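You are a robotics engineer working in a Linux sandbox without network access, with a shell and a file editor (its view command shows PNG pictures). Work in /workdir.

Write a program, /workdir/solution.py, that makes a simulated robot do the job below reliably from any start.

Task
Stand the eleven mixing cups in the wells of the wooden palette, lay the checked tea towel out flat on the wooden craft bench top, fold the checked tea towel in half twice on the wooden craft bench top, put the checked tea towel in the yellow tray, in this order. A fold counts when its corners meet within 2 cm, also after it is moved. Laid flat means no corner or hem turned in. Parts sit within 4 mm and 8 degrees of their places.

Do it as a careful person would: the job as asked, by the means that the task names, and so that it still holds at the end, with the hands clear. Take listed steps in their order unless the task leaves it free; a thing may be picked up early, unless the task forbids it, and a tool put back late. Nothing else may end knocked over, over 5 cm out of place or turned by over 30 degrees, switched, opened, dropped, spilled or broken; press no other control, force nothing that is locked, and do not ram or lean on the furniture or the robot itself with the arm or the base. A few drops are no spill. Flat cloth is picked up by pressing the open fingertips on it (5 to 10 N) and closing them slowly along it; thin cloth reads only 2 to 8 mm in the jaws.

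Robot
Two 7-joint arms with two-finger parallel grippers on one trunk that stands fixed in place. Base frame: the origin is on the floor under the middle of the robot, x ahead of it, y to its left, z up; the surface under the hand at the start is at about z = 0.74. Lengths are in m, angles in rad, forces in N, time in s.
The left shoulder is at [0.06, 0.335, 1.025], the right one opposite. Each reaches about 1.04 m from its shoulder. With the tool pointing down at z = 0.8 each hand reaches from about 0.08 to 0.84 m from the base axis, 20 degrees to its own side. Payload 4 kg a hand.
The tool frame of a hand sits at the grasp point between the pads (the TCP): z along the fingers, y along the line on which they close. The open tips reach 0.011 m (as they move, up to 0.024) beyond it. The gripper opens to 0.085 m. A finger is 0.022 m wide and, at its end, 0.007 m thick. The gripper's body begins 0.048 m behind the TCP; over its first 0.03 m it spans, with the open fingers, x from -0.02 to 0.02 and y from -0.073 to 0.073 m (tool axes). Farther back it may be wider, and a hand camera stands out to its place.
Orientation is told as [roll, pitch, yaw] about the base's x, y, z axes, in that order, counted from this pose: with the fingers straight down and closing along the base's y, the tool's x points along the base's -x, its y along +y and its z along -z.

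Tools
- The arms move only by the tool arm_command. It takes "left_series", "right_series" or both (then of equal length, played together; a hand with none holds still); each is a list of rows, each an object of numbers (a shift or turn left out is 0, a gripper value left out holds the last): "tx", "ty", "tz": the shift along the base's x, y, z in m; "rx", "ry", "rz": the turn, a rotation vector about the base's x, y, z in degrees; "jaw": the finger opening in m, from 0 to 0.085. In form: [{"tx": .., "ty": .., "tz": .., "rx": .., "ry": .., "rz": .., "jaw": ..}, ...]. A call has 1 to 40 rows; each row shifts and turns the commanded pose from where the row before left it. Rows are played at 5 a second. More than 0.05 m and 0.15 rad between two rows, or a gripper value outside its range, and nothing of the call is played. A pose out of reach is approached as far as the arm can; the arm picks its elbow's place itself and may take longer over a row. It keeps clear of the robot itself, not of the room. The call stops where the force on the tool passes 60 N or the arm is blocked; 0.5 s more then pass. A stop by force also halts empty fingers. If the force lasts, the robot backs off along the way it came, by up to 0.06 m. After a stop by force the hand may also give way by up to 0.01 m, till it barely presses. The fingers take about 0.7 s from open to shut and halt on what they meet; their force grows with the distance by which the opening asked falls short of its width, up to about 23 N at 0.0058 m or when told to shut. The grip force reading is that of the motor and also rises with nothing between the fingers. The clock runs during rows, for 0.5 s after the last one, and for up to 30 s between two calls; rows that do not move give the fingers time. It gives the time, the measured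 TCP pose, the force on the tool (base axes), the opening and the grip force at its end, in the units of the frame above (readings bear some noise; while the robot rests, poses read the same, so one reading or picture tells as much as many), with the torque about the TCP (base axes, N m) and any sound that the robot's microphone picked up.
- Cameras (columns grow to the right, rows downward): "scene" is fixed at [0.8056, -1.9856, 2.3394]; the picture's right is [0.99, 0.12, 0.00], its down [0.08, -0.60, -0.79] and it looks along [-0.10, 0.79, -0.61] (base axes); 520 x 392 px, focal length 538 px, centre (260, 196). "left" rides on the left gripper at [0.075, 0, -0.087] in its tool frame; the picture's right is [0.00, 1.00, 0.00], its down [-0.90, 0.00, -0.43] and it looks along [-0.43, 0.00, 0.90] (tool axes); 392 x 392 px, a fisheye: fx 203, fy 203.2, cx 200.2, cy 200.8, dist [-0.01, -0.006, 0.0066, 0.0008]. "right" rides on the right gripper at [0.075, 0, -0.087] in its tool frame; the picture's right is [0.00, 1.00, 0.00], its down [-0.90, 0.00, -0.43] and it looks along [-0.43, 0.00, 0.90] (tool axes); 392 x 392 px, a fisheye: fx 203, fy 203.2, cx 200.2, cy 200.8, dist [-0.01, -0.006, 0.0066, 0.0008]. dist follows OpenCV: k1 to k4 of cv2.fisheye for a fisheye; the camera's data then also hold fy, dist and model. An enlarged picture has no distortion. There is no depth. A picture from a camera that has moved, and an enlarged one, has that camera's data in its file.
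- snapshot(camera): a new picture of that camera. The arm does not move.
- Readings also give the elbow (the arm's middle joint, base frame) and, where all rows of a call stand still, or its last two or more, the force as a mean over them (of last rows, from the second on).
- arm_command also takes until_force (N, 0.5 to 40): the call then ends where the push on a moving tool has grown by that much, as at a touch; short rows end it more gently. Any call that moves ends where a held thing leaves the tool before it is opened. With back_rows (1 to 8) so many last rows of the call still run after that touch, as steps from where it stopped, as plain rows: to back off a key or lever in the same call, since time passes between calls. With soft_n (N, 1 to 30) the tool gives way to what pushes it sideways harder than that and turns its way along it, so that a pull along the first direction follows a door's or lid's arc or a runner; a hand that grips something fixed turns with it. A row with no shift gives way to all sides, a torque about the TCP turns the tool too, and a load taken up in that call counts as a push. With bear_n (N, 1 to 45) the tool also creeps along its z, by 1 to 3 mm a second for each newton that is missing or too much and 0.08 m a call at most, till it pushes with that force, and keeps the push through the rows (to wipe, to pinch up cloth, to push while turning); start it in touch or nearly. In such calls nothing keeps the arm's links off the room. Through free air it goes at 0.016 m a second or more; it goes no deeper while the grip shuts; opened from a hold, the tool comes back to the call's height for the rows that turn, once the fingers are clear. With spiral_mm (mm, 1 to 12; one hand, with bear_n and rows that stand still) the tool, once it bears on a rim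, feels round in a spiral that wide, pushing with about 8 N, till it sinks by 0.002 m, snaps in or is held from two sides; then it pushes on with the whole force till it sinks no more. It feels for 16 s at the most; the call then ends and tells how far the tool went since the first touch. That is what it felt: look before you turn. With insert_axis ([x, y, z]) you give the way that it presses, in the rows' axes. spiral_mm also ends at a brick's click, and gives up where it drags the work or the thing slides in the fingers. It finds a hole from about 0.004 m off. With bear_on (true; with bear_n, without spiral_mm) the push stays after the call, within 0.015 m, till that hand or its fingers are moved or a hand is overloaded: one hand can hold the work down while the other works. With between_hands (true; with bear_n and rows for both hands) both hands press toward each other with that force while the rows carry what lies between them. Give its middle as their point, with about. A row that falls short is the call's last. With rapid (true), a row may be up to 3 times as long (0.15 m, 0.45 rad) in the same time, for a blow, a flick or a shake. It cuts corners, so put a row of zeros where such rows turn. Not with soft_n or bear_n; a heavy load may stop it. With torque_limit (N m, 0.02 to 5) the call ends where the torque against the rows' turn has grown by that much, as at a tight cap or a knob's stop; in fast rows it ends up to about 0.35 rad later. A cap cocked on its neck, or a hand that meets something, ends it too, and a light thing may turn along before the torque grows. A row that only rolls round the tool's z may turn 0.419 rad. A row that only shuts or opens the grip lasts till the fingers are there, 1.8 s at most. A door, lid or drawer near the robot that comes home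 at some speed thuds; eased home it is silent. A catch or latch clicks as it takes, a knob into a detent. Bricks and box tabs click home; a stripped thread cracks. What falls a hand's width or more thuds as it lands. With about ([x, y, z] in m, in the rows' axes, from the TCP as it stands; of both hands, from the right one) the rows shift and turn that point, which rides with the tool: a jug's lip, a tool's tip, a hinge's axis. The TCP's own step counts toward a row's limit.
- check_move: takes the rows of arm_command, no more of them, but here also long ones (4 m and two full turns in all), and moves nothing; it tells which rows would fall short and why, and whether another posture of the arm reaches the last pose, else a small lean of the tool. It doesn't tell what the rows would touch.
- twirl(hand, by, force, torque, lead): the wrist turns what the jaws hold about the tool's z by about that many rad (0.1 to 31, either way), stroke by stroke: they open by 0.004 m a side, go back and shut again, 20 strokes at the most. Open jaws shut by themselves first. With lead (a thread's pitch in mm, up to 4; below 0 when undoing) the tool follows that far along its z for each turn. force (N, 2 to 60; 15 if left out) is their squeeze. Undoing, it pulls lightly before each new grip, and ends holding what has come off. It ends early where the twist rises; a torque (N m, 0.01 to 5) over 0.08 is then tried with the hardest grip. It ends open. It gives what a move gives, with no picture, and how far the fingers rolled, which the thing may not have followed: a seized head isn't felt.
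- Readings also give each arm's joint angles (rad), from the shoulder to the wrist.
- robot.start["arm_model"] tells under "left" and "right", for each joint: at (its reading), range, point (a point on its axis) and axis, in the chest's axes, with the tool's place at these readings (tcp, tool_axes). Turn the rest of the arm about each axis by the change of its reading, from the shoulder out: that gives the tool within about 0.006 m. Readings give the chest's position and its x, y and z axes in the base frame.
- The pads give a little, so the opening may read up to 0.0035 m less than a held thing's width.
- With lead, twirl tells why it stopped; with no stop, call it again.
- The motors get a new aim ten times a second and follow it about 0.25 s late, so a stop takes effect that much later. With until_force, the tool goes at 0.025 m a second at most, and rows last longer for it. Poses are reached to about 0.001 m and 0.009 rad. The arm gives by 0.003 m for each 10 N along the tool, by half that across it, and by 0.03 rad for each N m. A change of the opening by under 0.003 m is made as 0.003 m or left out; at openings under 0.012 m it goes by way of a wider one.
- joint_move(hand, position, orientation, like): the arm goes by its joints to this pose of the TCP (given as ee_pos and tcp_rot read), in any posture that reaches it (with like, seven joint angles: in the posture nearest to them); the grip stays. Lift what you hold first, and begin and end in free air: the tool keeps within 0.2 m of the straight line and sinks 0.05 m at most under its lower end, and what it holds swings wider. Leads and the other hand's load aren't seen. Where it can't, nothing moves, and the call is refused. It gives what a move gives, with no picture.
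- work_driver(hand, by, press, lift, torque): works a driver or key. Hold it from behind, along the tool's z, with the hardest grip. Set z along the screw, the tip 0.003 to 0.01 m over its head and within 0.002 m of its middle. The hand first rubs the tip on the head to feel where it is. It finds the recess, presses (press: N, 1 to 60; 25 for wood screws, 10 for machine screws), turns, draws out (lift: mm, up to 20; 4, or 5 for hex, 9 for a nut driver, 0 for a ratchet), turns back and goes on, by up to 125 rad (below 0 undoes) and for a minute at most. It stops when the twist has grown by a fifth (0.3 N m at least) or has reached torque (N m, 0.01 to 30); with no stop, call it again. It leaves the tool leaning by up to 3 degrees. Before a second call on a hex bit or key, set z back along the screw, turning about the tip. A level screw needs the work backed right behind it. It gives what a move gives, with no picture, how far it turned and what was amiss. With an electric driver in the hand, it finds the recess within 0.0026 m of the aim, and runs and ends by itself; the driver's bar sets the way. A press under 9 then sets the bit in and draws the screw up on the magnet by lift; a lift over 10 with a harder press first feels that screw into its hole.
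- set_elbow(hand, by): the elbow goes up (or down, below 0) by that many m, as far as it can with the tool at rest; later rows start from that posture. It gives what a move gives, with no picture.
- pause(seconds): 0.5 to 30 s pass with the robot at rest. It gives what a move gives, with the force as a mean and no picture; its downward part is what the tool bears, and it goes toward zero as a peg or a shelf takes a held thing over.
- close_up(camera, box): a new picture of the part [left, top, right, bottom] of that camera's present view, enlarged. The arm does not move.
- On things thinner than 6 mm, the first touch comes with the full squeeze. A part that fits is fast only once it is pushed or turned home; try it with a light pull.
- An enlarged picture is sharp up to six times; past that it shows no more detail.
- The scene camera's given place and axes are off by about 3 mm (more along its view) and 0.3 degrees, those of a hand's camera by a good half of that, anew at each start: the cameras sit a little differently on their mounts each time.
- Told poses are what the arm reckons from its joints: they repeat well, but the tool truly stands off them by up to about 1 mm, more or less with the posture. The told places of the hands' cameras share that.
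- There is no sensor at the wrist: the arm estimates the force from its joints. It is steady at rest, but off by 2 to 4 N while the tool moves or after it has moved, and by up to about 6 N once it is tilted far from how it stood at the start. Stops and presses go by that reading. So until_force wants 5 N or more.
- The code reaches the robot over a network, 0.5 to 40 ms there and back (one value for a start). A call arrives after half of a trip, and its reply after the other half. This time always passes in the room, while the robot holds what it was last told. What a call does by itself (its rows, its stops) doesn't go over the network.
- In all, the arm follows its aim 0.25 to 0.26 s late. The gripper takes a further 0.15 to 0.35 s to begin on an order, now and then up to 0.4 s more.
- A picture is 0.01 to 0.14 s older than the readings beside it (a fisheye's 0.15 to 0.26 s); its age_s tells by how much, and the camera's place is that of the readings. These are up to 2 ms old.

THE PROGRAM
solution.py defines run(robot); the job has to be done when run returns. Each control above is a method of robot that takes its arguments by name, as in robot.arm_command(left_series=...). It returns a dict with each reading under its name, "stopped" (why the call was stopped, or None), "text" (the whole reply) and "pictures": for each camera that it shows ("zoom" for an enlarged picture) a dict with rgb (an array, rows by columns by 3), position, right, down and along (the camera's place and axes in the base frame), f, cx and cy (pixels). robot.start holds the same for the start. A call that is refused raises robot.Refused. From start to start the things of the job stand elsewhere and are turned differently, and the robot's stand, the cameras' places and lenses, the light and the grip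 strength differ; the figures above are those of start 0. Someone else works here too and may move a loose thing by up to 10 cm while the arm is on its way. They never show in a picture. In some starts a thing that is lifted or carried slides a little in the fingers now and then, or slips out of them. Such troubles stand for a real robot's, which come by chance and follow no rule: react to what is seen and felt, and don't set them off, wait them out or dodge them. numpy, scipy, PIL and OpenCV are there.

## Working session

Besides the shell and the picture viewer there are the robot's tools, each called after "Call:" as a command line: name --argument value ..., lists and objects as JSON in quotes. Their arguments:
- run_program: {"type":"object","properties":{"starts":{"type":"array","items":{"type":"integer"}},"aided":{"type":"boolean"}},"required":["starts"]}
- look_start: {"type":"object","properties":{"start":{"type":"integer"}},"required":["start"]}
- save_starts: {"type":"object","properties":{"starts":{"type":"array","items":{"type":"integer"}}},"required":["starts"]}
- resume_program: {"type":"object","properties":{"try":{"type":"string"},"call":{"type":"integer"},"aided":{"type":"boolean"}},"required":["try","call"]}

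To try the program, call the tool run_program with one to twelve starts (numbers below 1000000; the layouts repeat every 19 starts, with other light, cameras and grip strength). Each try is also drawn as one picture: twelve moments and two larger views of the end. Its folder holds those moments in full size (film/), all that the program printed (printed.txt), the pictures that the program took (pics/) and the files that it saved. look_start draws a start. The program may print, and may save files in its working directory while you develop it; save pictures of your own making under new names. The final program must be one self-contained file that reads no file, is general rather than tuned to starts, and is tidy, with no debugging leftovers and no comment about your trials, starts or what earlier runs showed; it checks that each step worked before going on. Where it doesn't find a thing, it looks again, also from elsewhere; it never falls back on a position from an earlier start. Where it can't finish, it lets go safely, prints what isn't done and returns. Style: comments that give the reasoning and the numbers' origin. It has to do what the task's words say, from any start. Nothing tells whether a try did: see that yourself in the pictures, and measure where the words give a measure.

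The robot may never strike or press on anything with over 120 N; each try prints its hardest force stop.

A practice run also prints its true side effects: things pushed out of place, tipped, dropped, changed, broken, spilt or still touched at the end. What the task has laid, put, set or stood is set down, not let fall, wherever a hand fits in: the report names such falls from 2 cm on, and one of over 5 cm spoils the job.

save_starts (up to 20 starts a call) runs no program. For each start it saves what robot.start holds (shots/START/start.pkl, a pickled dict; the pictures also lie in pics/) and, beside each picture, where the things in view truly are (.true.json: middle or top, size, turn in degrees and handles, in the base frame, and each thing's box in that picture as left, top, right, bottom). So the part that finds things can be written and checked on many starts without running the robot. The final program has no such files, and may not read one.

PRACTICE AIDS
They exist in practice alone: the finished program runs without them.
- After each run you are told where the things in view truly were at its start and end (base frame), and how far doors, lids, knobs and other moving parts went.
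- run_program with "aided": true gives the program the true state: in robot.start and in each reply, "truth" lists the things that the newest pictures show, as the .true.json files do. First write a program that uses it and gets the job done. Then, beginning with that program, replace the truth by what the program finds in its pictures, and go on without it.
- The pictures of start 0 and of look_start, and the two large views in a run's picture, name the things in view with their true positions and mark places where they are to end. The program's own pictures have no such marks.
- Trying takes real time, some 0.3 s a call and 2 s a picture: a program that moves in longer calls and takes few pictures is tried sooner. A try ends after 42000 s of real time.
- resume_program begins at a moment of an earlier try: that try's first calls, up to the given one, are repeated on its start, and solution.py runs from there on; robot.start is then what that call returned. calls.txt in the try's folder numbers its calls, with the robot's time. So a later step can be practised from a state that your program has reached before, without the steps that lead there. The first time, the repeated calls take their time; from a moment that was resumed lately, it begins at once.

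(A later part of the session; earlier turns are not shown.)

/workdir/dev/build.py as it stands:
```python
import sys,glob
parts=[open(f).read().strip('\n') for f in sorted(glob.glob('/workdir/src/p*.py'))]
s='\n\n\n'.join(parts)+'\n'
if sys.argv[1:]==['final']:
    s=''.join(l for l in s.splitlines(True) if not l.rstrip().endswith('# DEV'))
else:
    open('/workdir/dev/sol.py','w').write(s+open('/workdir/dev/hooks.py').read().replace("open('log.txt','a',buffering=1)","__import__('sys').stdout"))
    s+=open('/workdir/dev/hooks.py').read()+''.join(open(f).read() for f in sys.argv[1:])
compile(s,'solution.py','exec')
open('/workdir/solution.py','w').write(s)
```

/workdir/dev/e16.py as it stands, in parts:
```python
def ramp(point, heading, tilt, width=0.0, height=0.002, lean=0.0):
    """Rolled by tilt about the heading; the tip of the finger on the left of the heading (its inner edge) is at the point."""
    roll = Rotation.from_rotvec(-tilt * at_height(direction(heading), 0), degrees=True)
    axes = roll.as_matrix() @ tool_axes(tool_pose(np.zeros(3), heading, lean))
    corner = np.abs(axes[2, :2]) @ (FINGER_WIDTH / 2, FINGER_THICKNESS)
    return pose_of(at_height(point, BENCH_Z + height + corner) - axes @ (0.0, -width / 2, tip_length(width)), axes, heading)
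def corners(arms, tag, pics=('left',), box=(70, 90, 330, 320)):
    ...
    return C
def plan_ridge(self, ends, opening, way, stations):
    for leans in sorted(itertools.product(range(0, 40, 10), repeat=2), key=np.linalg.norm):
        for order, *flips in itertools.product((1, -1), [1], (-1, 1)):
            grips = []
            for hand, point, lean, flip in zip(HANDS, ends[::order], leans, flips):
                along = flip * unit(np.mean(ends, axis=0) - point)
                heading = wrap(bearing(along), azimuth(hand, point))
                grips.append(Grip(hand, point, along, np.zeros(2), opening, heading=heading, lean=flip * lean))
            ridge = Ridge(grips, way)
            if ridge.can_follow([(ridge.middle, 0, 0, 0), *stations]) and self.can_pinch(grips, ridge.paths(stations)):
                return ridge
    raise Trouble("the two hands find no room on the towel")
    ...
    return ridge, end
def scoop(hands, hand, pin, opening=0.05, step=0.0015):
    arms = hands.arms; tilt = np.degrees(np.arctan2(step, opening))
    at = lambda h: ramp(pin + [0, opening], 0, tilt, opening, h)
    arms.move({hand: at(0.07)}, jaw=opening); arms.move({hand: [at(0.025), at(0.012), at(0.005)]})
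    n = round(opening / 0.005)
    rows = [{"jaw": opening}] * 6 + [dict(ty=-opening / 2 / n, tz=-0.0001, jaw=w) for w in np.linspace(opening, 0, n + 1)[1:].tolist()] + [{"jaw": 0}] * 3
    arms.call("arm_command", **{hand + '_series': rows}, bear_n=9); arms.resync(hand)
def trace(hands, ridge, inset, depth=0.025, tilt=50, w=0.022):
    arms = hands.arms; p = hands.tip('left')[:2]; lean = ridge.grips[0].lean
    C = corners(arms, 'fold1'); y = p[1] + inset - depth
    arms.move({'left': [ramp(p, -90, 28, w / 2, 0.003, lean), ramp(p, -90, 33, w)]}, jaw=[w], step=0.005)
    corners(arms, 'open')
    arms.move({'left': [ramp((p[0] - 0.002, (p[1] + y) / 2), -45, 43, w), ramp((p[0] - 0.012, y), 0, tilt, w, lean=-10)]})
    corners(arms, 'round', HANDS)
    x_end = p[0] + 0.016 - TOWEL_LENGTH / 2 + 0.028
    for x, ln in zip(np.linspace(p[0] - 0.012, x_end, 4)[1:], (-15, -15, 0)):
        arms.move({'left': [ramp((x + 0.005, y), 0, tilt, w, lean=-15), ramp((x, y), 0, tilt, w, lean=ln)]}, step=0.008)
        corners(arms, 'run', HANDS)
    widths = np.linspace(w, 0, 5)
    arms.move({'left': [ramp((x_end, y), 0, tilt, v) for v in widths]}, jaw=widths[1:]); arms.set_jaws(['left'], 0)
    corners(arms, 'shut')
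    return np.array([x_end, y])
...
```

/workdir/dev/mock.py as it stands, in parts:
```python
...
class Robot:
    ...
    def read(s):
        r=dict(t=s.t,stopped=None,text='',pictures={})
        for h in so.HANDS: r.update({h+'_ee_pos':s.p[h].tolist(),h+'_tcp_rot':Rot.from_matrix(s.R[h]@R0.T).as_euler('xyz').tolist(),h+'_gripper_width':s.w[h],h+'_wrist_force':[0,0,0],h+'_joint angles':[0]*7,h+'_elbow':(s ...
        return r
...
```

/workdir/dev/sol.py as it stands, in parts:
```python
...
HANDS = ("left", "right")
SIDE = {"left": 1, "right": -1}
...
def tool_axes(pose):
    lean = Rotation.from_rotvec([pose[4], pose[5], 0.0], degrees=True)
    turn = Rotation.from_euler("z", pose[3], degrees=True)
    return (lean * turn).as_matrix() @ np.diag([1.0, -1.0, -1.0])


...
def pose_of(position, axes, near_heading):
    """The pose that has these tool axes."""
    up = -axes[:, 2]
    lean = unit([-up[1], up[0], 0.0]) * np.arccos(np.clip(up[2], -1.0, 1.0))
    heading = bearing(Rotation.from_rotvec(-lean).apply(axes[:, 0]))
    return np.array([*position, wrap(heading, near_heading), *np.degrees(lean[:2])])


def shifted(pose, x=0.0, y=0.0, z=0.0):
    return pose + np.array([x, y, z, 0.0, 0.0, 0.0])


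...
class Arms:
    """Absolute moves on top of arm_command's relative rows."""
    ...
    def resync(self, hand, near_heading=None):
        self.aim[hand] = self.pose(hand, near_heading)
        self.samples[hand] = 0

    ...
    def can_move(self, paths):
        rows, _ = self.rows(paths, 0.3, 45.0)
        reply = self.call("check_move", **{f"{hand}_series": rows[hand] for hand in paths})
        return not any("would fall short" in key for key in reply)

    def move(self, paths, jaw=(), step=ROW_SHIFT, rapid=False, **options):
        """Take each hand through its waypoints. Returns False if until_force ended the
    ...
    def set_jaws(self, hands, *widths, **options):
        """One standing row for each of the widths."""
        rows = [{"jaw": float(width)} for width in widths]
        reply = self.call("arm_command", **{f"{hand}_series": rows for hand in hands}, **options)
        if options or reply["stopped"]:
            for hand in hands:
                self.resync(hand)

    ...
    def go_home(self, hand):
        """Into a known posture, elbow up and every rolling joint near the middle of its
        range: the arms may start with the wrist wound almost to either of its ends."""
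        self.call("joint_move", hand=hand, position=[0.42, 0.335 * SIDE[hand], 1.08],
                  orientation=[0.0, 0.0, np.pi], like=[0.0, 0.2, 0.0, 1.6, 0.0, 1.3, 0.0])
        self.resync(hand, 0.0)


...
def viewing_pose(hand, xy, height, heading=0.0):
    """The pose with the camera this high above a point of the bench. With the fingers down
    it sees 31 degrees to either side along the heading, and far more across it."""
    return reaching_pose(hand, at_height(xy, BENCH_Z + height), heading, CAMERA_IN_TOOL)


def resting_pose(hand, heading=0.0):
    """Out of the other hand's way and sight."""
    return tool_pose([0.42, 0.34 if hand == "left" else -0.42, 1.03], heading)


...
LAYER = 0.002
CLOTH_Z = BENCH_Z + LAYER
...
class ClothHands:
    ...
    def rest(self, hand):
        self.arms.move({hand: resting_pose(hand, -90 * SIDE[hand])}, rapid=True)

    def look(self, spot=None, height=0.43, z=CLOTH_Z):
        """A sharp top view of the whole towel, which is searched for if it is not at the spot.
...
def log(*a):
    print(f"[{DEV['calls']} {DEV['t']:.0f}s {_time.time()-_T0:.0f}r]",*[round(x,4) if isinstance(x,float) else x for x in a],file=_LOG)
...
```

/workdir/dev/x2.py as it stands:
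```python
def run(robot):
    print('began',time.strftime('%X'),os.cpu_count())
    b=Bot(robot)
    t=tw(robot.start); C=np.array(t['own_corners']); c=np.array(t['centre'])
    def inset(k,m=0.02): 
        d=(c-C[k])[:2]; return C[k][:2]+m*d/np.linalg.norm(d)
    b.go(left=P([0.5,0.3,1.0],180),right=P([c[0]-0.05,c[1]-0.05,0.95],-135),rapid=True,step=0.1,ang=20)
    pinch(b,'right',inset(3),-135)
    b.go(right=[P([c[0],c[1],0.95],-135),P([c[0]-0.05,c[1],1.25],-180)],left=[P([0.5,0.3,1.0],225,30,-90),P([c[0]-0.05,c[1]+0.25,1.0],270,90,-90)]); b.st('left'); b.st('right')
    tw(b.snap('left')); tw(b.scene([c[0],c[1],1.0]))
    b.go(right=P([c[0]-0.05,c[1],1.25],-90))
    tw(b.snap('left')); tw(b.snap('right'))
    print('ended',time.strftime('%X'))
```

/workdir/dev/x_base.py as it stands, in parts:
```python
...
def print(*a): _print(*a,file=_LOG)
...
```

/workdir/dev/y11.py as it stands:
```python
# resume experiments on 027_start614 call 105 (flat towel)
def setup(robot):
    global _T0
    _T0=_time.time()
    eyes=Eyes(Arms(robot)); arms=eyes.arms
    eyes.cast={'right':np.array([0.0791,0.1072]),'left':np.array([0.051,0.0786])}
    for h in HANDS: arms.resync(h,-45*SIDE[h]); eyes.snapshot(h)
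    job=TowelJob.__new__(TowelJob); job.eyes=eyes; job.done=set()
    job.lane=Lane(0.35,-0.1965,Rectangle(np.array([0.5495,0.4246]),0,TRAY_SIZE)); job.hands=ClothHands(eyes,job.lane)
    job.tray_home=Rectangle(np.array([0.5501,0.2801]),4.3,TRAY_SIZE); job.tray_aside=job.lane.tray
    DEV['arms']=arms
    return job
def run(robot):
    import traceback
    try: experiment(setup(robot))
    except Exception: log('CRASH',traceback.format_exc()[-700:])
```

```bash
cd /workdir && python3 - <<'E'
s=open('dev/e16.py').read()
head=s[:s.index('def plan_ridge')]
scoop=s[s.index('def scoop'):s.index('def trace')]
open('dev/x2.py','w').write(head+scoop)
E
cat > dev/e17.py <<'E'
def release(hands):
    arms = hands.arms
    arms.resync('left', -90); arms.resync('right', 90)
    arms.set_jaws(HANDS, 0.03)
    arms.move({h: [shifted(arms.aim[h], a, 0, u) for a, u in ((0.04, 0.025), (0.06, 0.09))] for h in HANDS}, step=0.015)
def box_of(view):
    x, y = view.edge.T
    xs = np.percentile(x[np.abs(y - np.percentile(y, 75)) < 0.025], [10, 90])
    ys = [np.percentile(y[np.abs(x - at) < 0.012], [15, 85]) for at in (xs[0] + 0.03, xs[1] - 0.03)]
    log('box', xs, ys)
    return xs, ys
def experiment(job):
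    hands = job.hands; arms = hands.arms
    release(hands)
    view = hands.look(np.array([0.47, -0.02]), 0.33, CLOTH_Z + LAYER)
    corners(arms, 'look', ())
    (hem_x, crest_x), ((right_near, left_near), (right_far, left_far)) = box_of(view)
    far = np.array([crest_x - 0.025, left_far - 0.034])
    tilt, w = 45, 0.05
    arms.move({'left': ramp((far[0] - 0.05, left_far + 0.07), 0, tilt, w, 0.12, 20), 'right': ramp(far + [0, 0.05], 0, 0, 0.05, 0.1)}, jaw=w, rapid=True)
    scoop(hands, 'right', far)
    arms.move({'left': ramp((far[0] - 0.05, left_far + 0.04), 0, tilt, w, 0.02, 20)})
    corners(arms, 'scoop', ('left',), (40, 40, 352, 352))
    for h, dy, ln in ((0.045, -0.008, -5), (0.085, -0.022, -10)):
        arms.move({'right': ramp(far + [0, dy], 0, 0, 0, h, ln)}, step=0.015)
        corners(arms, 'lift', ('left',), (40, 40, 352, 352))
    for dx in (0.02, 0.03, 0.04, 0.05, 0.06):
        entry = [ramp((far[0] - dx, y), -15, tilt, w, 0.002, 20) for y in (left_far + 0.01, left_far - 0.03, left_far - 0.062)]
        if arms.can_move({'left': entry}): break
    log('dx', dx)
    arms.move({'left': entry[:2]}, step=0.012); corners(arms, 'half', HANDS)
    arms.move({'left': entry[2:]}, step=0.008); corners(arms, 'in', HANDS)
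    w = 0.025
    near = np.array([hem_x + 0.024, left_near - 0.03])
    a = np.array([far[0] - 0.065, left_far - 0.055])
    arms.move({'left': ramp(a, 0, tilt, w, 0.002, 15), 'right': ramp(far, 0, 0, 0, 0.035, -10)}, jaw={'left': np.linspace(0.05, w, 5)[1:]}, step=0.01)
    corners(arms, 'down', HANDS)
    for s, ln in ((0.5, 5), (1.0, 0)):
        arms.move({'left': ramp(a + s * (near - a), 0, tilt, w, 0.002, ln), 'right': ramp(far, 0, 0, 0, 0.02, -5)}, step=0.008)
        corners(arms, 'run', HANDS)
    widths = np.linspace(w, 0, 5)
    arms.move({'left': [ramp(near, 0, tilt, v) for v in widths]}, jaw=widths[1:]); arms.set_jaws(['left'], 0)
    C = corners(arms, 'shut')
    right = C[C[:, 1] < -0.05].mean(0)[:2]
    goals = dict(left=right + [0.024, 0.027], right=np.array([right[0] + far[0] - hem_x, right_far + 0.04]))
    S = ((0.1, 0.04, 40, 0), (0.5, 0.12, 5, 10), (0.85, 0.06, -20, 10), (1.0, 0.01, -30, 10))
    paths = dict(left=[ramp(near + s * (goals['left'] - near), 0, t, 0, h, ln) for s, h, t, ln in S],
                 right=[ramp(far + s * (goals['right'] - far), 0, 0, 0, h * 0.92, -5) for s, h, t, ln in S])
    log('can', arms.can_move(paths), goals)
    arms.move({h: p[:2] for h, p in paths.items()}, step=0.02); corners(arms, 'top', HANDS, (20, 20, 372, 372))
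    arms.move({h: p[2:] for h, p in paths.items()}, step=0.015); corners(arms, 'over', HANDS)
    arms.set_jaws(HANDS, 0.016); hands.held.clear()
    arms.move({h: [shifted(arms.aim[h], 0, -a, u) for a, u in ((0.035, 0.012), (0.04, 0.1))] for h in HANDS}, step=0.012)
    arms.move({'right': shifted(arms.aim['right'], 0.03, -0.12, 0.1), 'left': shifted(arms.aim['left'], 0, 0.03, 0.03)})
    hands.rest('left')
    view = hands.look(np.array([0.46, -0.09]), 0.3, CLOTH_Z + 3 * LAYER)
    corners(arms, 'END', ())
E
python3 dev/build.py dev/y11.py dev/x2.py dev/e17.py && sed -n 1,200p dev/mock.py | head -80; cat runs/064_start614/calls.txt | sed -n 14,24p
```

```text
# smoke test: python3 dev/mock.py START [flat|heap]  (runs /workdir/solution.py on a crude kinematic mock)
import sys,os,pickle,numpy as np,cv2,shutil
from scipy.spatial.transform import Rotation as Rot
sys.path[:0]=['/workdir','/workdir/dev']; import kin,json
S=int(sys.argv[1]); MODE=sys.argv[2] if len(sys.argv)>2 else 'heap'
d=f'/tmp/mock_start{S}'; shutil.rmtree(d,ignore_errors=True); os.makedirs(d); os.chdir(d)
import solution as so
T=kin.layout(S%19); B=np.array(T['cup board']['centre'][:2]); R0=np.diag([-1.,1,-1])
class Robot:
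    class Refused(Exception): pass
    def __init__(s):
        s.start=pickle.load(open(f'/workdir/shots/{S%19}/start.pkl','rb')); s.t=0; s.lays=0
        s.p={h:np.array(s.start[h+'_ee_pos']) for h in so.HANDS}; s.R={h:R0.copy() for h in so.HANDS}; s.w={h:0.085 for h in so.HANDS}; s.held={h:None for h in so.HANDS}
        s.tray=so.Rectangle(np.array(T['towel tray']['top'][:2]),T['towel tray']['yaw']+90,(0.27,0.22))
        s.cups=[dict(t,centre=np.array(t['centre'])) for t in json.load(open(f'/workdir/shots/{S%19}/pics/000_scene.true.json'))['things'] if 'mixing' in t['name']]
        s.stage=0
    def towel(s):
        m=np.array([max(B[0]-0.16,0.38)+0.1434,B[1]+0.39]); L,W=0.3904,0.2928; q=np.array([0.385+L/4,max(B[1]+0.135+0.323,0.115)+0.03-W/2])
        return [so.Rectangle(m-[0,0.15],40,(0.16,0.13)),so.Rectangle(m,40,(0.25,0.2)),so.Rectangle(m,0,(L,W)),so.Rectangle(m,92,(L,W)),so.Rectangle(np.array([0.565,min(m[1],q[1]-0.048)]),2,(L,W)),so.Rectangle(q,92,(W,L/2)),so.Rectangle(q-[0,0.073],2,(L/2,W/2)),so.Rectangle(s.tray.centre,s.tray.angle,(L/2,W/2))][min(s.stage,7)]
    def truth(s): return [dict(c,centre=c['centre'].tolist()) for c in s.cups]+[dict(name='wooden palette',centre=[B[0]+0.09,B[1],0.758],yaw=-90),dict(name='tea towel',own_corners=so.at_height(s.towel().corners,0.741).round(3).tolist(),lies_open=1,top_z=0.74)]
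    def read(s):
        r=dict(t=s.t,stopped=None,text='',pictures={})
        for h in so.HANDS: r.update({h+'_ee_pos':s.p[h].tolist(),h+'_tcp_rot':Rot.from_matrix(s.R[h]@R0.T).as_euler('xyz').tolist(),h+'_gripper_width':s.w[h],h+'_wrist_force':[0,0,0],h+'_joint angles':[0]*7,h+'_elbow':(so.SHOULDER[h]+so.elbow_offset(s.p[h]-0.31*s.R[h][:,2]-so.SHOULDER[h])).tolist()})
        return r
    def pause(s,seconds): assert 0.5<=seconds<=30; s.t+=seconds; return s.read()
    def track(s,k):
        from t_elbow import chain
        if not hasattr(s,'q'): s.q={h:np.array([0,0.2,0,1.6,0,1.3,0.]) for h in so.HANDS}
        p={h:s.p[h].copy() for h in so.HANDS}; R=dict(s.R); cl=9; m={h:[0,0,9,0,0,-9] for h in so.HANDS}
        for i in range(max(len(v) for q,v in k.items() if 'series' in q)):
            balls=[]
            for h in so.HANDS:
                r=k.get(h+'_series',[{}]*40)[i]; p[h]=p[h]+[r.get(q,0) for q in('tx','ty','tz')]; R[h]=Rot.from_rotvec(np.radians([r.get(q,0) for q in('rx','ry','rz')])).as_matrix()@R[h]
                for _ in range(5):
                    a,b,P,A=chain(h,s.q[h]); s.q[h]=s.q[h]+np.linalg.pinv(np.vstack([np.cross(A,a-P).T,A.T]))@np.r_[p[h]-a,Rot.from_matrix(R[h]@b.T).as_rotvec()]
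                w=p[h]-0.31*R[h][:,2]; q=s.q[h]; J=[p[h]-0.05*R[h][:,2],w,P[3],so.SHOULDER[h]]; balls.append(np.vstack([p[h]+R[h]@[0.05,0,-0.1],*(np.linspace(a,b,12) for a,b in zip(J,J[1:]))]))
                o=m[h]; m[h]=[max(o[0],np.linalg.norm(w-so.SHOULDER[h])),max(o[1],abs(q[4])),min(o[2],q[5]),max(o[3],q[5]),max(o[4],abs(q[6])),max(o[5],P[3][1])]
            cl=min(cl,np.linalg.norm(balls[0][:,None]-balls[1],axis=-1).min()-0.09)
        print(so.DEV['calls']+1,'clear %.3f'%cl,*[f"| {h[0]} {(p[h]+0.024*R[h][:,2]).round(3)} span,q5,q6,q6,q7,ely {np.round(m[h],2)}" for h in so.HANDS if h+'_series' in k])
    def set_elbow(s,hand,by): print('SET_ELBOW',hand); return s.read()
    def check_move(s,**k): json.dumps(k); return dict(stopped=None)
    def joint_move(s,hand,position,orientation,like=None): s.p[hand]=np.array(position); s.R[hand]=Rot.from_euler('xyz',orientation).as_matrix()@R0; s.t+=7; return s.read()
    def arm_command(s,**k):
        if os.environ.get('KIN'): s.track(k)
        json.dumps(k); m=3 if k.get('rapid') else 1; n={len(v) for q,v in k.items() if 'series' in q}; assert len(n)==1 and 1<=max(n)<=40; s.t+=0.5+0.2*max(n); rel=False
        for h in so.HANDS:
            for r in k.get(h+'_series',[]):
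                dp=np.array([r.get(q,0) for q in('tx','ty','tz')]); dr=np.radians([r.get(q,0) for q in('rx','ry','rz')])
                assert np.linalg.norm(dp)<=0.05*m and np.linalg.norm(dr)<=0.15*m,r
                s.p[h]=s.p[h]+dp; s.R[h]=Rot.from_rotvec(dr).as_matrix()@s.R[h]; g=s.p[h]+s.R[h][:,2]*0.016
                if s.held[h]=='tray': s.tray.angle+=np.degrees(dr[2]); s.tray.centre=g[:2]+0.108*s.tray.leftward[0]
                elif isinstance(s.held[h],dict): s.held[h]['centre']=g-[0,0,0.005]
                if 'jaw' in r:
                    assert 0<=r['jaw']<=0.085
                    c=min(s.cups,key=lambda c:np.linalg.norm(c['centre']-g))
                    if s.held[h] is None:
                        s.w[h]=r['jaw']
                        if r['jaw']<0.033 and np.linalg.norm(c['centre']-g)<0.012: s.held[h]=c; s.w[h]=0.033
                        elif r["jaw"]<0.002 and g[2]<0.79: s.held[h]='tray' if abs(s.tray.outside(g))<0.01 and g[2]<0.766 else 'cloth'; s.w[h]=0.003
                    elif r['jaw']>s.w[h]:
                        if isinstance(s.held[h],dict): s.held[h]['tilt']=0
                        s.stage=max(s.stage,3*(MODE=='flat' and s.held[h]=='tray')); rel|=s.held[h]=='cloth'; s.held[h]=None; s.w[h]=r['jaw']
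        s.stage+=rel or (s.stage==3 and 'bear_n' in k and abs(sum(r.get('rz',0) for r in k.get('left_series',[])))>45)
        return s.read()
    def render(s,h,xy,**cam):
        A=s.R[h]@np.array([[0,1,0],[-0.903,0,-0.43],[-0.43,0,0.903]]).T; e=s.p[h]+s.R[h]@[0.075,0,-0.087]; D=xy@A.T
        at=lambda z: e[:2]+D[...,:2]*((z-e[2])/np.minimum(D[...,2],-1e-6))[...,None]
        im=np.zeros(D.shape)+[60,58,62]; P=at(0.74); im[(P[...,0]>B[0]-0.21)&(P[...,1]<B[1]+1.02)]=[190,170,140]
        im[so.Rectangle(B,0,(0.35,0.27)).outside(at(0.751))<0]=[70,92,84]; im[s.tray.outside(at(0.764))<0]=[200,160,30]
        tw=s.towel(); P=at(0.742); U=(P-tw.corners[0])@tw.axes.T; m=tw.outside(P)<0; im[m]=np.array([[185,180,170],[175,144,136],[140,60,57]])[((U%0.0488)<0.0145).sum(-1)][m]
        pal=so.Rectangle(B+[0.09,0],90,(0.21,0.148)); P=at(0.765); im[pal.outside(P)<0]=[205,170,130]
        for w in so.well_centres(pal): im[np.linalg.norm(P-w,axis=-1)<0.017]=[150,120,88]
        for c in s.cups:
            for hh in np.linspace(0,0.026,9): im[np.linalg.norm(at(c['centre'][2]-0.013+hh)-c['centre'][:2],axis=-1)<0.015+hh/13]=[120,125,118]
            if c['centre'][2]+0.03<e[2]: r=np.linalg.norm(at(c['centre'][2]+0.013)-c['centre'][:2],axis=-1); im[r<0.017]=[205,200,192]; im[r<0.0147]=[140,136,130]
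        im=cv2.GaussianBlur(im,(0,0),0.7)+np.random.normal(0,1,im.shape)
        return dict(cam,rgb=np.uint8(im),position=e,right=A[:,0],down=A[:,1],along=A[:,2])
    def snapshot(s,camera):
        u,v=np.meshgrid((np.arange(392)-200)/203,(np.arange(392)-200)/203); r=np.hypot(u,v)+1e-9
        return dict(stopped=None,truth=s.truth(),pictures={camera:s.render(camera,np.dstack([u/r*np.sin(r),v/r*np.sin(r),np.cos(r)]),f=203,fy=203,cx=200,cy=200,dist=[0,0,0,0],model='fisheye')})
14 25.9 s arm_command
15 26.6 s arm_command
16 27.9 s pause
17 27.9 s snapshot
18 28.7 s arm_command
19 29.9 s pause
20 29.9 s snapshot
21 30.7 s arm_command
22 31.4 s arm_command
23 32.6 s pause
24 32.6 s snapshot
```

```bash
cd /workdir && sed -n 116,128p runs/064_start614/calls.txt; sed -n 80,120p dev/mock.py; cat > dev/m17.py <<'E'
# kinematic check of e17's poses, without vision
import sys; sys.argv=['x','614','none']
src=open('/workdir/dev/mock.py').read(); src=src[:src.index("    def render")]
exec(src)
r=Robot(); r.snapshot=lambda camera: dict(stopped=None,pictures={}); 
so.hand_shot=lambda *a,**k:None
arms=so.Arms(r)
for h in so.HANDS: arms.go_home(h)
class H: pass
hands=H(); hands.arms=arms; hands.rest=lambda h: arms.move({h:so.resting_pose(h,-90*so.SIDE[h])},rapid=True); hands.held={}
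def look(spot,height,z): arms.move({'right':so.viewing_pose('right',spot,height,90),'left':so.resting_pose('left',-90)},rapid=True)
hands.look=look; job=H(); job.hands=hands
so.release=lambda h:None; so.box_of=lambda v:((0.372,0.567),((-0.168,0.127),(-0.166,0.127)))
def corners(arms,tag,*a): print('   ==',tag); return np.array([[.372,.127,0],[.372,.127,0],[.372,-.168,0],[.372,-.168,0]])
so.corners=corners
so.experiment(job)
E
KIN=1 python3 dev/m17.py
```

```text
116 153.5 s arm_command
117 157.2 s arm_command
118 158.5 s arm_command
119 166.2 s arm_command
120 167.9 s arm_command
121 174.4 s arm_command
122 178.9 s arm_command
123 180.1 s pause
124 180.2 s close_up
125 181.2 s arm_command
126 182.4 s pause
127 182.4 s close_up
128 186.8 s arm_command
        return dict(stopped=None,truth=s.truth(),pictures={camera:s.render(camera,np.dstack([u/r*np.sin(r),v/r*np.sin(r),np.cos(r)]),f=203,fy=203,cx=200,cy=200,dist=[0,0,0,0],model='fisheye')})
    def close_up(s,camera,box):
        camera=camera.replace('scene','left'); json.dumps(box); assert 0<=min(box) and max(box)<=392; q=(np.array([[box[i],box[j]] for i in(0,2) for j in(1,3)])-200)/203; r=np.linalg.norm(q,axis=1)[:,None]; q=q/r*np.tan(np.minimum(r,1.2))
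        f=392/np.ptp(q,axis=0).max(); cx,cy=196-f*(q.max(0)+q.min(0))/2; u,v=np.meshgrid((np.arange(392)-cx)/f,(np.arange(392)-cy)/f)
        return dict(stopped=None,truth=s.truth(),pictures={'zoom':s.render(camera,np.dstack([u,v,u*0+1]),f=f,cx=cx,cy=cy)})
r=Robot()
if MODE=='exp':
    r.stage=3
    for h in so.HANDS: r.joint_move(h,[0.42,0.335*so.SIDE[h],1.08],[0,0,np.pi])
    r.start=r.read()
so.run(r); print('mock time',r.t); os.system(f'cut -c1-170 log.txt | tail -n {os.environ.get("N",25)}')
3 clear 0.252 | l [0.42  0.34  1.006] span,q5,q6,q6,q7,ely [0.51 0.02 1.24 1.39 1.58 0.34] | r [ 0.47  -0.095  0.959] span,q5,q6,q6,q7,ely [ 0.55  0.18  1.22  1.38  0.9  -0.28]
   == look
4 clear 0.041 | l [0.493 0.177 0.883] span,q5,q6,q6,q7,ely [0.47 1.42 0.69 1.2  1.51 0.41] | r [0.542 0.118 0.837] span,q5,q6,q6,q7,ely [ 0.68  0.18  1.19  1.31  0.8  -0.09]
5 clear 0.039 | r [0.542 0.118 0.808] span,q5,q6,q6,q7,ely [ 0.68  0.02  1.29  1.29  0.74 -0.08]
6 clear 0.037 | r [0.542 0.118 0.743] span,q5,q6,q6,q7,ely [ 0.67  0.02  1.16  1.24  0.74 -0.07]
7 clear 0.037 | r [0.542 0.093 0.742] span,q5,q6,q6,q7,ely [ 0.67  0.02  1.1   1.16  0.74 -0.07]
8 clear 0.035 | l [0.493 0.147 0.783] span,q5,q6,q6,q7,ely [0.33 1.91 0.64 0.66 1.9  0.43]
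   == scoop
9 clear 0.040 | r [0.542 0.085 0.786] span,q5,q6,q6,q7,ely [ 0.67  0.06  1.15  1.26  0.7  -0.09]
   == lift
10 clear 0.058 | r [0.542 0.071 0.826] span,q5,q6,q6,q7,ely [ 0.69  0.09  1.33  1.47  0.65 -0.11]
   == lift
12 clear 0.015 | l [0.518 0.078 0.765] span,q5,q6,q6,q7,ely [0.41 1.77 0.57 0.64 1.81 0.43]
   == half
13 clear -0.014 | l [0.518 0.046 0.765] span,q5,q6,q6,q7,ely [0.41 1.55 0.53 0.56 1.56 0.4 ]
   == in
14 clear -0.016 | l [0.477 0.063 0.758] span,q5,q6,q6,q7,ely [0.4  2.1  0.5  0.59 1.94 0.39] | r [0.542 0.093 0.776] span,q5,q6,q6,q7,ely [ 0.69  0.09  1.42  1.46  0.64 -0.1 ]
   == down
15 clear 0.002 | l [0.437 0.075 0.756] span,q5,q6,q6,q7,ely [0.35 2.02 0.44 0.55 1.88 0.42] | r [0.542 0.093 0.761] span,q5,q6,q6,q7,ely [ 0.69  0.09  1.23  1.38  0.67 -0.1 ]
   == run
16 clear 0.018 | l [0.396 0.088 0.756] span,q5,q6,q6,q7,ely [0.35 1.57 0.45 0.48 1.52 0.43] | r [0.542 0.093 0.761] span,q5,q6,q6,q7,ely [ 0.67  0.06  1.23  1.23  0.67 -0.1 ]
   == run
17 clear 0.042 | l [0.396 0.097 0.747] span,q5,q6,q6,q7,ely [0.34 1.42 0.48 0.48 1.45 0.43]
18 clear 0.047 | l [0.396 0.097 0.747] span,q5,q6,q6,q7,ely [0.34 1.42 0.48 0.48 1.45 0.43]
   == shut
20 clear 0.036 | l [ 0.396 -0.022  0.862] span,q5,q6,q6,q7,ely [0.46 1.4  0.36 0.69 1.37 0.42] | r [ 0.542 -0.016  0.851] span,q5,q6,q6,q7,ely [ 0.67  0.06  1.21  1.24  0.66 -0.1 ]
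   == top
21 clear 0.022 | l [ 0.396 -0.141  0.755] span,q5,q6,q6,q7,ely [0.7  0.27 0.74 1.59 0.95 0.11] | r [ 0.542 -0.126  0.75 ] span,q5,q6,q6,q7,ely [ 0.62  0.05  0.9   1.21  0.52 -0.18]
   == over
22 clear 0.033 | l [ 0.396 -0.141  0.755] span,q5,q6,q6,q7,ely [ 0.7   0.16  1.59  1.59  0.95 -0.06] | r [ 0.542 -0.126  0.75 ] span,q5,q6,q6,q7,ely [ 0.56  0.04  0.9   0.9   0.35 -0.22]
23 clear 0.022 | l [ 0.388 -0.161  0.851] span,q5,q6,q6,q7,ely [ 0.72  0.17  1.64  1.86  0.98 -0.05] | r [ 0.542 -0.166  0.85 ] span,q5,q6,q6,q7,ely [ 0.56  0.03  0.9   1.1   0.34 -0.22]
24 clear 0.028 | l [ 0.388 -0.131  0.881] span,q5,q6,q6,q7,ely [ 0.72  0.14  1.77  1.83  0.92 -0.04] | r [ 0.572 -0.286  0.95 ] span,q5,q6,q6,q7,ely [ 0.6   0.02  1.16  1.37  0.24 -0.27]
25 clear 0.060 | l [0.42  0.34  1.006] span,q5,q6,q6,q7,ely [0.67 0.09 1.14 1.63 1.71 0.31]
26 clear 0.324 | l [0.42  0.34  1.006] span,q5,q6,q6,q7,ely [0.48 0.09 1.25 1.25 1.71 0.31] | r [ 0.46  -0.165  0.929] span,q5,q6,q6,q7,ely [ 0.59  0.18  1.08  1.34  1.01 -0.31]
   == END
```

```bash
cd /workdir && python3 - <<'E'
s=open('dev/x2.py').read()
s=s.replace('def corners(','''def lramp(*a):
    p = ramp(*a)
    return pose_of(p[:3], tool_axes(p) @ np.diag([-1.0, -1.0, 1.0]), -180)
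def corners(''')
open('dev/x2.py','w').write(s)
s=open('dev/e17.py').read()
s=s.replace("'left': ramp(","'left': lramp(").replace("entry = [ramp(","entry = [lramp(").replace("'left': [ramp(","'left': [lramp(").replace("left=[ramp(","left=[lramp(")
s=s.replace("(0.5, 0.12, 5, 10), (0.85, 0.06, -20, 10), (1.0, 0.01, -30, 10)","(0.5, 0.12, 5, 5), (0.85, 0.06, -20, 5), (1.0, 0.01, -30, 5)")
open('dev/e17.py','w').write(s)
E
python3 dev/build.py dev/y11.py dev/x2.py dev/e17.py && KIN=1 python3 dev/m17.py | cut -c1-110
```

```text
3 clear 0.252 | l [0.42  0.34  1.006] span,q5,q6,q6,q7,ely [0.51 0.02 1.24 1.39 1.58 0.34] | r [ 0.47  -0.095 
   == look
4 clear 0.041 | l [0.493 0.177 0.883] span,q5,q6,q6,q7,ely [0.47 1.14 0.32 1.19 4.25 0.53] | r [0.542 0.118 0.
5 clear 0.039 | r [0.542 0.118 0.808] span,q5,q6,q6,q7,ely [ 0.68  0.02  1.29  1.29  0.74 -0.08]
6 clear 0.037 | r [0.542 0.118 0.743] span,q5,q6,q6,q7,ely [ 0.67  0.02  1.16  1.24  0.74 -0.07]
7 clear 0.037 | r [0.542 0.093 0.742] span,q5,q6,q6,q7,ely [ 0.67  0.02  1.1   1.16  0.74 -0.07]
8 clear 0.035 | l [0.493 0.147 0.783] span,q5,q6,q6,q7,ely [ 0.33  1.29 -0.44  0.08  4.58  0.66]
   == scoop
9 clear 0.040 | r [0.542 0.085 0.786] span,q5,q6,q6,q7,ely [ 0.67  0.06  1.15  1.26  0.7  -0.09]
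   == lift
10 clear 0.058 | r [0.542 0.071 0.826] span,q5,q6,q6,q7,ely [ 0.69  0.09  1.33  1.47  0.65 -0.11]
   == lift
12 clear 0.025 | l [0.518 0.078 0.765] span,q5,q6,q6,q7,ely [ 0.41  1.49 -0.29  0.37  4.84  0.64]
   == half
13 clear 0.008 | l [0.518 0.046 0.765] span,q5,q6,q6,q7,ely [0.41 1.22 0.16 0.24 4.52 0.49]
   == in
14 clear 0.007 | l [0.477 0.063 0.758] span,q5,q6,q6,q7,ely [ 0.4   1.28 -0.55  0.02  4.61  0.59] | r [0.542 0
   == down
15 clear 0.021 | l [0.437 0.075 0.756] span,q5,q6,q6,q7,ely [ 0.35  1.57 -0.49  0.    4.79  0.59] | r [0.542 0
   == run
16 clear 0.042 | l [0.396 0.088 0.756] span,q5,q6,q6,q7,ely [ 0.35  1.81 -0.31  0.    5.07  0.6 ] | r [0.542 0
   == run
17 clear 0.072 | l [0.396 0.097 0.747] span,q5,q6,q6,q7,ely [ 0.34  1.81 -0.32  0.    5.1   0.61]
18 clear 0.076 | l [0.396 0.097 0.747] span,q5,q6,q6,q7,ely [ 0.34  1.81 -0.32  0.    5.1   0.61]
   == shut
20 clear 0.051 | l [ 0.396 -0.022  0.861] span,q5,q6,q6,q7,ely [ 0.48  2.22 -1.07  0.    5.04  0.59] | r [ 0.5
   == top
21 clear 0.022 | l [ 0.396 -0.141  0.754] span,q5,q6,q6,q7,ely [ 0.71  2.22 -1.85  0.    4.97  0.27] | r [ 0.5
   == over
22 clear 0.077 | l [ 0.396 -0.141  0.754] span,q5,q6,q6,q7,ely [ 0.71  2.15 -1.85  0.    4.97 -0.01] | r [ 0.5
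23 clear 0.059 | l [ 0.382 -0.149  0.849] span,q5,q6,q6,q7,ely [ 0.72  2.16 -2.01  0.    5.04 -0.01] | r [ 0.5
24 clear 0.066 | l [ 0.382 -0.119  0.879] span,q5,q6,q6,q7,ely [ 0.72  2.2  -2.    0.    5.01  0.02] | r [ 0.5
25 clear 0.082 | l [0.42  0.34  1.006] span,q5,q6,q6,q7,ely [ 0.67  2.92 -1.89  0.    4.78  0.41]
26 clear 0.324 | l [0.42  0.34  1.006] span,q5,q6,q6,q7,ely [ 0.48  2.92 -1.27  0.    4.5   0.41] | r [ 0.46  
   == END
```

```bash
cd /workdir && sed -i 's/np.diag(\[-1.0, -1.0, 1.0\]), -180)/np.diag([-1.0, -1.0, 1.0]), 180)/' dev/x2.py && python3 dev/build.py dev/y11.py dev/x2.py dev/e17.py && KIN=1 python3 dev/m17.py | cut -c1-100
```

```text
3 clear 0.252 | l [0.42  0.34  1.006] span,q5,q6,q6,q7,ely [0.51 0.02 1.24 1.39 1.58 0.34] | r [ 0.4
   == look
4 clear 0.041 | l [0.493 0.177 0.883] span,q5,q6,q6,q7,ely [0.48 1.47 0.8  1.22 1.78 0.35] | r [0.54
5 clear 0.039 | r [0.542 0.118 0.808] span,q5,q6,q6,q7,ely [ 0.68  0.02  1.29  1.29  0.74 -0.08]
6 clear 0.037 | r [0.542 0.118 0.743] span,q5,q6,q6,q7,ely [ 0.67  0.02  1.16  1.24  0.74 -0.07]
7 clear 0.037 | r [0.542 0.093 0.742] span,q5,q6,q6,q7,ely [ 0.67  0.02  1.1   1.16  0.74 -0.07]
8 clear 0.035 | l [0.493 0.147 0.783] span,q5,q6,q6,q7,ely [0.33 1.86 0.88 0.9  1.63 0.35]
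   == scoop
9 clear 0.040 | r [0.542 0.085 0.786] span,q5,q6,q6,q7,ely [ 0.67  0.06  1.15  1.26  0.7  -0.09]
   == lift
10 clear 0.058 | r [0.542 0.071 0.826] span,q5,q6,q6,q7,ely [ 0.69  0.09  1.33  1.47  0.65 -0.11]
   == lift
12 clear 0.025 | l [0.518 0.078 0.765] span,q5,q6,q6,q7,ely [0.41 1.77 0.85 0.9  1.58 0.35]
   == half
13 clear 0.008 | l [0.518 0.046 0.765] span,q5,q6,q6,q7,ely [0.41 1.65 0.81 0.84 1.59 0.31]
   == in
14 clear 0.007 | l [0.477 0.063 0.758] span,q5,q6,q6,q7,ely [0.4  2.01 0.79 0.82 1.56 0.3 ] | r [0.5
   == down
15 clear 0.021 | l [0.437 0.075 0.756] span,q5,q6,q6,q7,ely [0.35 1.93 0.78 0.8  1.63 0.32] | r [0.5
   == run
16 clear 0.042 | l [0.396 0.088 0.756] span,q5,q6,q6,q7,ely [0.35 1.62 0.78 0.8  1.67 0.33] | r [0.5
   == run
17 clear 0.072 | l [0.396 0.097 0.747] span,q5,q6,q6,q7,ely [0.34 1.52 0.8  0.81 1.67 0.33]
18 clear 0.076 | l [0.396 0.097 0.747] span,q5,q6,q6,q7,ely [0.34 1.52 0.81 0.81 1.63 0.33]
   == shut
20 clear 0.051 | l [ 0.396 -0.022  0.861] span,q5,q6,q6,q7,ely [0.48 1.51 0.52 0.81 3.59 0.32] | r [
   == top
21 clear 0.022 | l [ 0.396 -0.141  0.754] span,q5,q6,q6,q7,ely [0.71 0.38 0.86 1.71 4.07 0.1 ] | r [
   == over
22 clear 0.048 | l [ 0.396 -0.141  0.754] span,q5,q6,q6,q7,ely [ 0.71  0.26  1.71  1.71  4.07 -0.06]
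23 clear 0.037 | l [ 0.382 -0.149  0.849] span,q5,q6,q6,q7,ely [ 0.72  0.26  1.76  1.9   4.1  -0.05]
24 clear 0.043 | l [ 0.382 -0.119  0.879] span,q5,q6,q6,q7,ely [ 0.72  0.23  1.82  1.87  4.04 -0.04]
25 clear 0.067 | l [0.42  0.34  1.006] span,q5,q6,q6,q7,ely [0.69 0.19 1.17 1.75 3.86 0.34]
26 clear 0.324 | l [0.42  0.34  1.006] span,q5,q6,q6,q7,ely [0.48 0.   1.24 1.24 1.6  0.34] | r [ 0.
   == END
```

```bash
cd /workdir && python3 - <<'E'
s=open('dev/e17.py').read()
s=s.replace("lramp(","ramp(").replace("tilt, w = 45, 0.05","tilt, w = 50, 0.036").replace("0.12, 20)","0.12, 0)").replace("tilt, w, 0.02, 20)","tilt, w, 0.02, 0)")
s=s.replace("jaw=w, rapid=True","jaw={'left': w, 'right': 0.05}, rapid=True")
s=s.replace("""    for h, dy, ln in ((0.045, -0.008, -5), (0.085, -0.022, -10)):
        arms.move({'right': ramp(far + [0, dy], 0, 0, 0, h, ln)}, step=0.015)""","""    for h, dy, ln in ((0.045, -0.008, -5), (0.085, -0.022, -10)):
        arms.move({'right': ramp(far + [0, dy], 0, 2 * ln, 0, h, ln)}, step=0.015)""")
s=s.replace("y), -15, tilt, w, 0.002, 20)","y), 0, tilt, w, 0.002, 0)").replace("(0.02, 0.03, 0.04, 0.05, 0.06)","(0.025, 0.032, 0.04, 0.05, 0.06)")
s=s.replace("ramp(a, 0, tilt, w, 0.002, 15), 'right': ramp(far, 0, 0, 0, 0.035, -10)}, jaw={'left': np.linspace(0.05, w, 5)[1:]}","ramp(a, 0, tilt, w, 0.002, 0), 'right': ramp(far + [0, -0.005], 0, -20, 0, 0.045, -10)}, jaw={'left': np.linspace(0.036, w, 4)[1:]}")
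s=s.replace("((0.5, 5), (1.0, 0))","((0.5, 0), (1.0, 0))").replace("'right': ramp(far, 0, 0, 0, 0.02, -5)}","'right': ramp(far, 0, -20 * (1 - s), 0, 0.025, -10)}")
s=s.replace("(0.5, 0.12, 5, 5), (0.85, 0.06, -20, 5), (1.0, 0.01, -30, 5)","(0.5, 0.12, 5, 10), (0.85, 0.06, -20, 10), (1.0, 0.01, -30, 10)")
open('dev/e17.py','w').write(s)
E
python3 dev/build.py dev/y11.py dev/x2.py dev/e17.py && KIN=1 python3 dev/m17.py | cut -c1-190
```

```text
3 clear 0.252 | l [0.42  0.34  1.006] span,q5,q6,q6,q7,ely [0.51 0.02 1.24 1.39 1.58 0.34] | r [ 0.47  -0.095  0.959] span,q5,q6,q6,q7,ely [ 0.55  0.18  1.22  1.38  0.9  -0.28]
   == look
4 clear 0.043 | l [0.492 0.185 0.878] span,q5,q6,q6,q7,ely [0.48 0.92 1.07 1.22 1.52 0.42] | r [0.542 0.118 0.837] span,q5,q6,q6,q7,ely [ 0.68  0.18  1.19  1.31  0.79 -0.09]
5 clear 0.040 | r [0.542 0.118 0.808] span,q5,q6,q6,q7,ely [ 0.68  0.02  1.29  1.29  0.74 -0.08]
6 clear 0.038 | r [0.542 0.118 0.743] span,q5,q6,q6,q7,ely [ 0.67  0.02  1.16  1.24  0.74 -0.07]
7 clear 0.038 | r [0.542 0.093 0.742] span,q5,q6,q6,q7,ely [ 0.67  0.02  1.1   1.16  0.74 -0.07]
8 clear 0.037 | l [0.492 0.155 0.778] span,q5,q6,q6,q7,ely [0.44 1.05 0.9  1.03 1.09 0.43]
   == scoop
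9 clear 0.042 | r [0.542 0.085 0.787] span,q5,q6,q6,q7,ely [ 0.65  0.14  1.05  1.08  0.67 -0.1 ]
   == lift
10 clear 0.075 | r [0.542 0.071 0.829] span,q5,q6,q6,q7,ely [ 0.63  0.24  1.06  1.09  0.49 -0.17]
   == lift
12 clear 0.046 | l [0.517 0.085 0.76 ] span,q5,q6,q6,q7,ely [0.46 1.14 0.81 0.89 1.08 0.42]
   == half
13 clear 0.026 | l [0.517 0.053 0.76 ] span,q5,q6,q6,q7,ely [0.46 1.19 0.76 0.8  1.04 0.38]
   == in
14 clear 0.012 | l [0.477 0.064 0.757] span,q5,q6,q6,q7,ely [0.45 1.26 0.71 0.75 1.18 0.39] | r [0.542 0.088 0.789] span,q5,q6,q6,q7,ely [ 0.63  0.24  1.03  1.08  0.38 -0.19]
   == down
15 clear 0.012 | l [0.436 0.076 0.757] span,q5,q6,q6,q7,ely [0.41 1.34 0.66 0.7  1.34 0.41] | r [0.542 0.093 0.768] span,q5,q6,q6,q7,ely [ 0.66  0.23  1.05  1.17  0.52 -0.14]
   == run
16 clear 0.028 | l [0.396 0.089 0.757] span,q5,q6,q6,q7,ely [0.37 1.44 0.63 0.66 1.52 0.43] | r [0.542 0.093 0.766] span,q5,q6,q6,q7,ely [ 0.69  0.15  1.21  1.4   0.65 -0.1 ]
   == run
17 clear 0.052 | l [0.396 0.097 0.747] span,q5,q6,q6,q7,ely [0.34 1.44 0.63 0.63 1.54 0.43]
18 clear 0.057 | l [0.396 0.097 0.747] span,q5,q6,q6,q7,ely [0.34 1.43 0.63 0.63 1.54 0.43]
   == shut
20 clear 0.036 | l [ 0.396 -0.022  0.862] span,q5,q6,q6,q7,ely [0.46 1.44 0.38 0.69 1.45 0.41] | r [ 0.542 -0.016  0.851] span,q5,q6,q6,q7,ely [ 0.68  0.08  1.21  1.33  0.64 -0.1 ]
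   == top
21 clear 0.022 | l [ 0.396 -0.141  0.755] span,q5,q6,q6,q7,ely [0.7  0.28 0.74 1.59 0.94 0.11] | r [ 0.542 -0.126  0.75 ] span,q5,q6,q6,q7,ely [ 0.62  0.04  0.9   1.21  0.52 -0.18]
   == over
22 clear 0.033 | l [ 0.396 -0.141  0.755] span,q5,q6,q6,q7,ely [ 0.7   0.17  1.59  1.59  0.94 -0.06] | r [ 0.542 -0.126  0.75 ] span,q5,q6,q6,q7,ely [ 0.56  0.03  0.9   0.9   0.36 -0.22]
23 clear 0.022 | l [ 0.388 -0.161  0.851] span,q5,q6,q6,q7,ely [ 0.72  0.19  1.64  1.86  0.98 -0.05] | r [ 0.542 -0.166  0.85 ] span,q5,q6,q6,q7,ely [ 0.56  0.03  0.9   1.1   0.35 -0.22]
24 clear 0.028 | l [ 0.388 -0.131  0.881] span,q5,q6,q6,q7,ely [ 0.72  0.15  1.77  1.83  0.92 -0.04] | r [ 0.572 -0.286  0.95 ] span,q5,q6,q6,q7,ely [ 0.6   0.02  1.16  1.37  0.25 -0.27]
25 clear 0.060 | l [0.42  0.34  1.006] span,q5,q6,q6,q7,ely [0.67 0.09 1.14 1.63 1.71 0.31]
26 clear 0.324 | l [0.42  0.34  1.006] span,q5,q6,q6,q7,ely [0.48 0.09 1.25 1.25 1.71 0.31] | r [ 0.46  -0.165  0.929] span,q5,q6,q6,q7,ely [ 0.59  0.19  1.08  1.34  1.   -0.32]
   == END
```

Call:
resume_program --try "064_start614" --call 123 --aided true

```text
start 614: the program ran to its end; ended at 228 s after 52 calls; force stops 0; side effects: towel tray was pushed out of place; cup towel is still touched; picture: runs/065_start614/film.png
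truly, at the start (base frame, m): mixing cup middle [0.37, -0.241, 0.758], turned -164.0 degrees; mixing cup middle [0.418, -0.297, 0.764], turned -90.0 degrees; mixing cup middle [0.429, -0.344, 0.764], turned -93.0 degrees; mixing cup middle [0.418, -0.429, 0.764], turned -90.0 degrees; mixing cup middle [0.476, -0.244, 0.764], turned -93.0 degrees; mixing cup middle [0.474, -0.33, 0.764], turned -90.0 degrees; mixing cup middle [0.474, -0.396, 0.764], turned -90.0 degrees; mixing cup middle [0.459, -0.493, 0.756], turned 177.0 degrees; mixing cup middle [0.53, -0.297, 0.764], turned -90.0 degrees; mixing cup middle [0.53, -0.363, 0.764], turned -90.0 degrees; mixing cup middle [0.53, -0.429, 0.764], turned -90.0 degrees; checked tea towel middle [0.577, -0.058, 0.756], its own corners [[0.531, -0.104, 0.741], [0.517, 0.024, 0.741], [0.614, 0.053, 0.741], [0.62, -0.137, 0.741]], 29% lying open; towel tray top [0.552, 0.28, 0.744], turned -86.0 degrees; cup board middle [0.56, -0.33, 0.748], turned -90.0 degrees; wooden palette middle [0.65, -0.33, 0.758], turned -90.0 degrees; yellow tray middle [0.552, 0.28, 0.752], turned -86.0 degrees
truly, at the end (base frame, m): mixing cup middle [0.37, -0.241, 0.758], turned -164.0 degrees; mixing cup middle [0.418, -0.297, 0.764], turned -90.0 degrees; mixing cup middle [0.429, -0.344, 0.764], turned -93.0 degrees; mixing cup middle [0.418, -0.429, 0.764], turned -90.0 degrees; mixing cup middle [0.476, -0.244, 0.764], turned -93.0 degrees; mixing cup middle [0.474, -0.33, 0.764], turned -90.0 degrees; mixing cup middle [0.474, -0.396, 0.764], turned -90.0 degrees; mixing cup middle [0.459, -0.493, 0.756], turned 177.0 degrees; mixing cup middle [0.53, -0.297, 0.764], turned -90.0 degrees; mixing cup middle [0.53, -0.363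, 0.764], turned -90.0 degrees; mixing cup middle [0.53, -0.429, 0.764], turned -90.0 degrees; checked tea towel middle [0.484, -0.051, 0.77], its own corners [[0.518, 0.017, 0.753], [0.516, 0.014, 0.754], [0.379, -0.161, 0.741], [0.379, -0.151, 0.742]], 30% lying open; wooden craft bench top top [0.745, -0.005, 0.74], turned -90.0 degrees; towel tray top [0.553, 0.424, 0.744], turned -90.0 degrees; cup board middle [0.56, -0.33, 0.748], turned -90.0 degrees; wooden palette middle [0.65, -0.33, 0.758], turned -90.0 degrees
```

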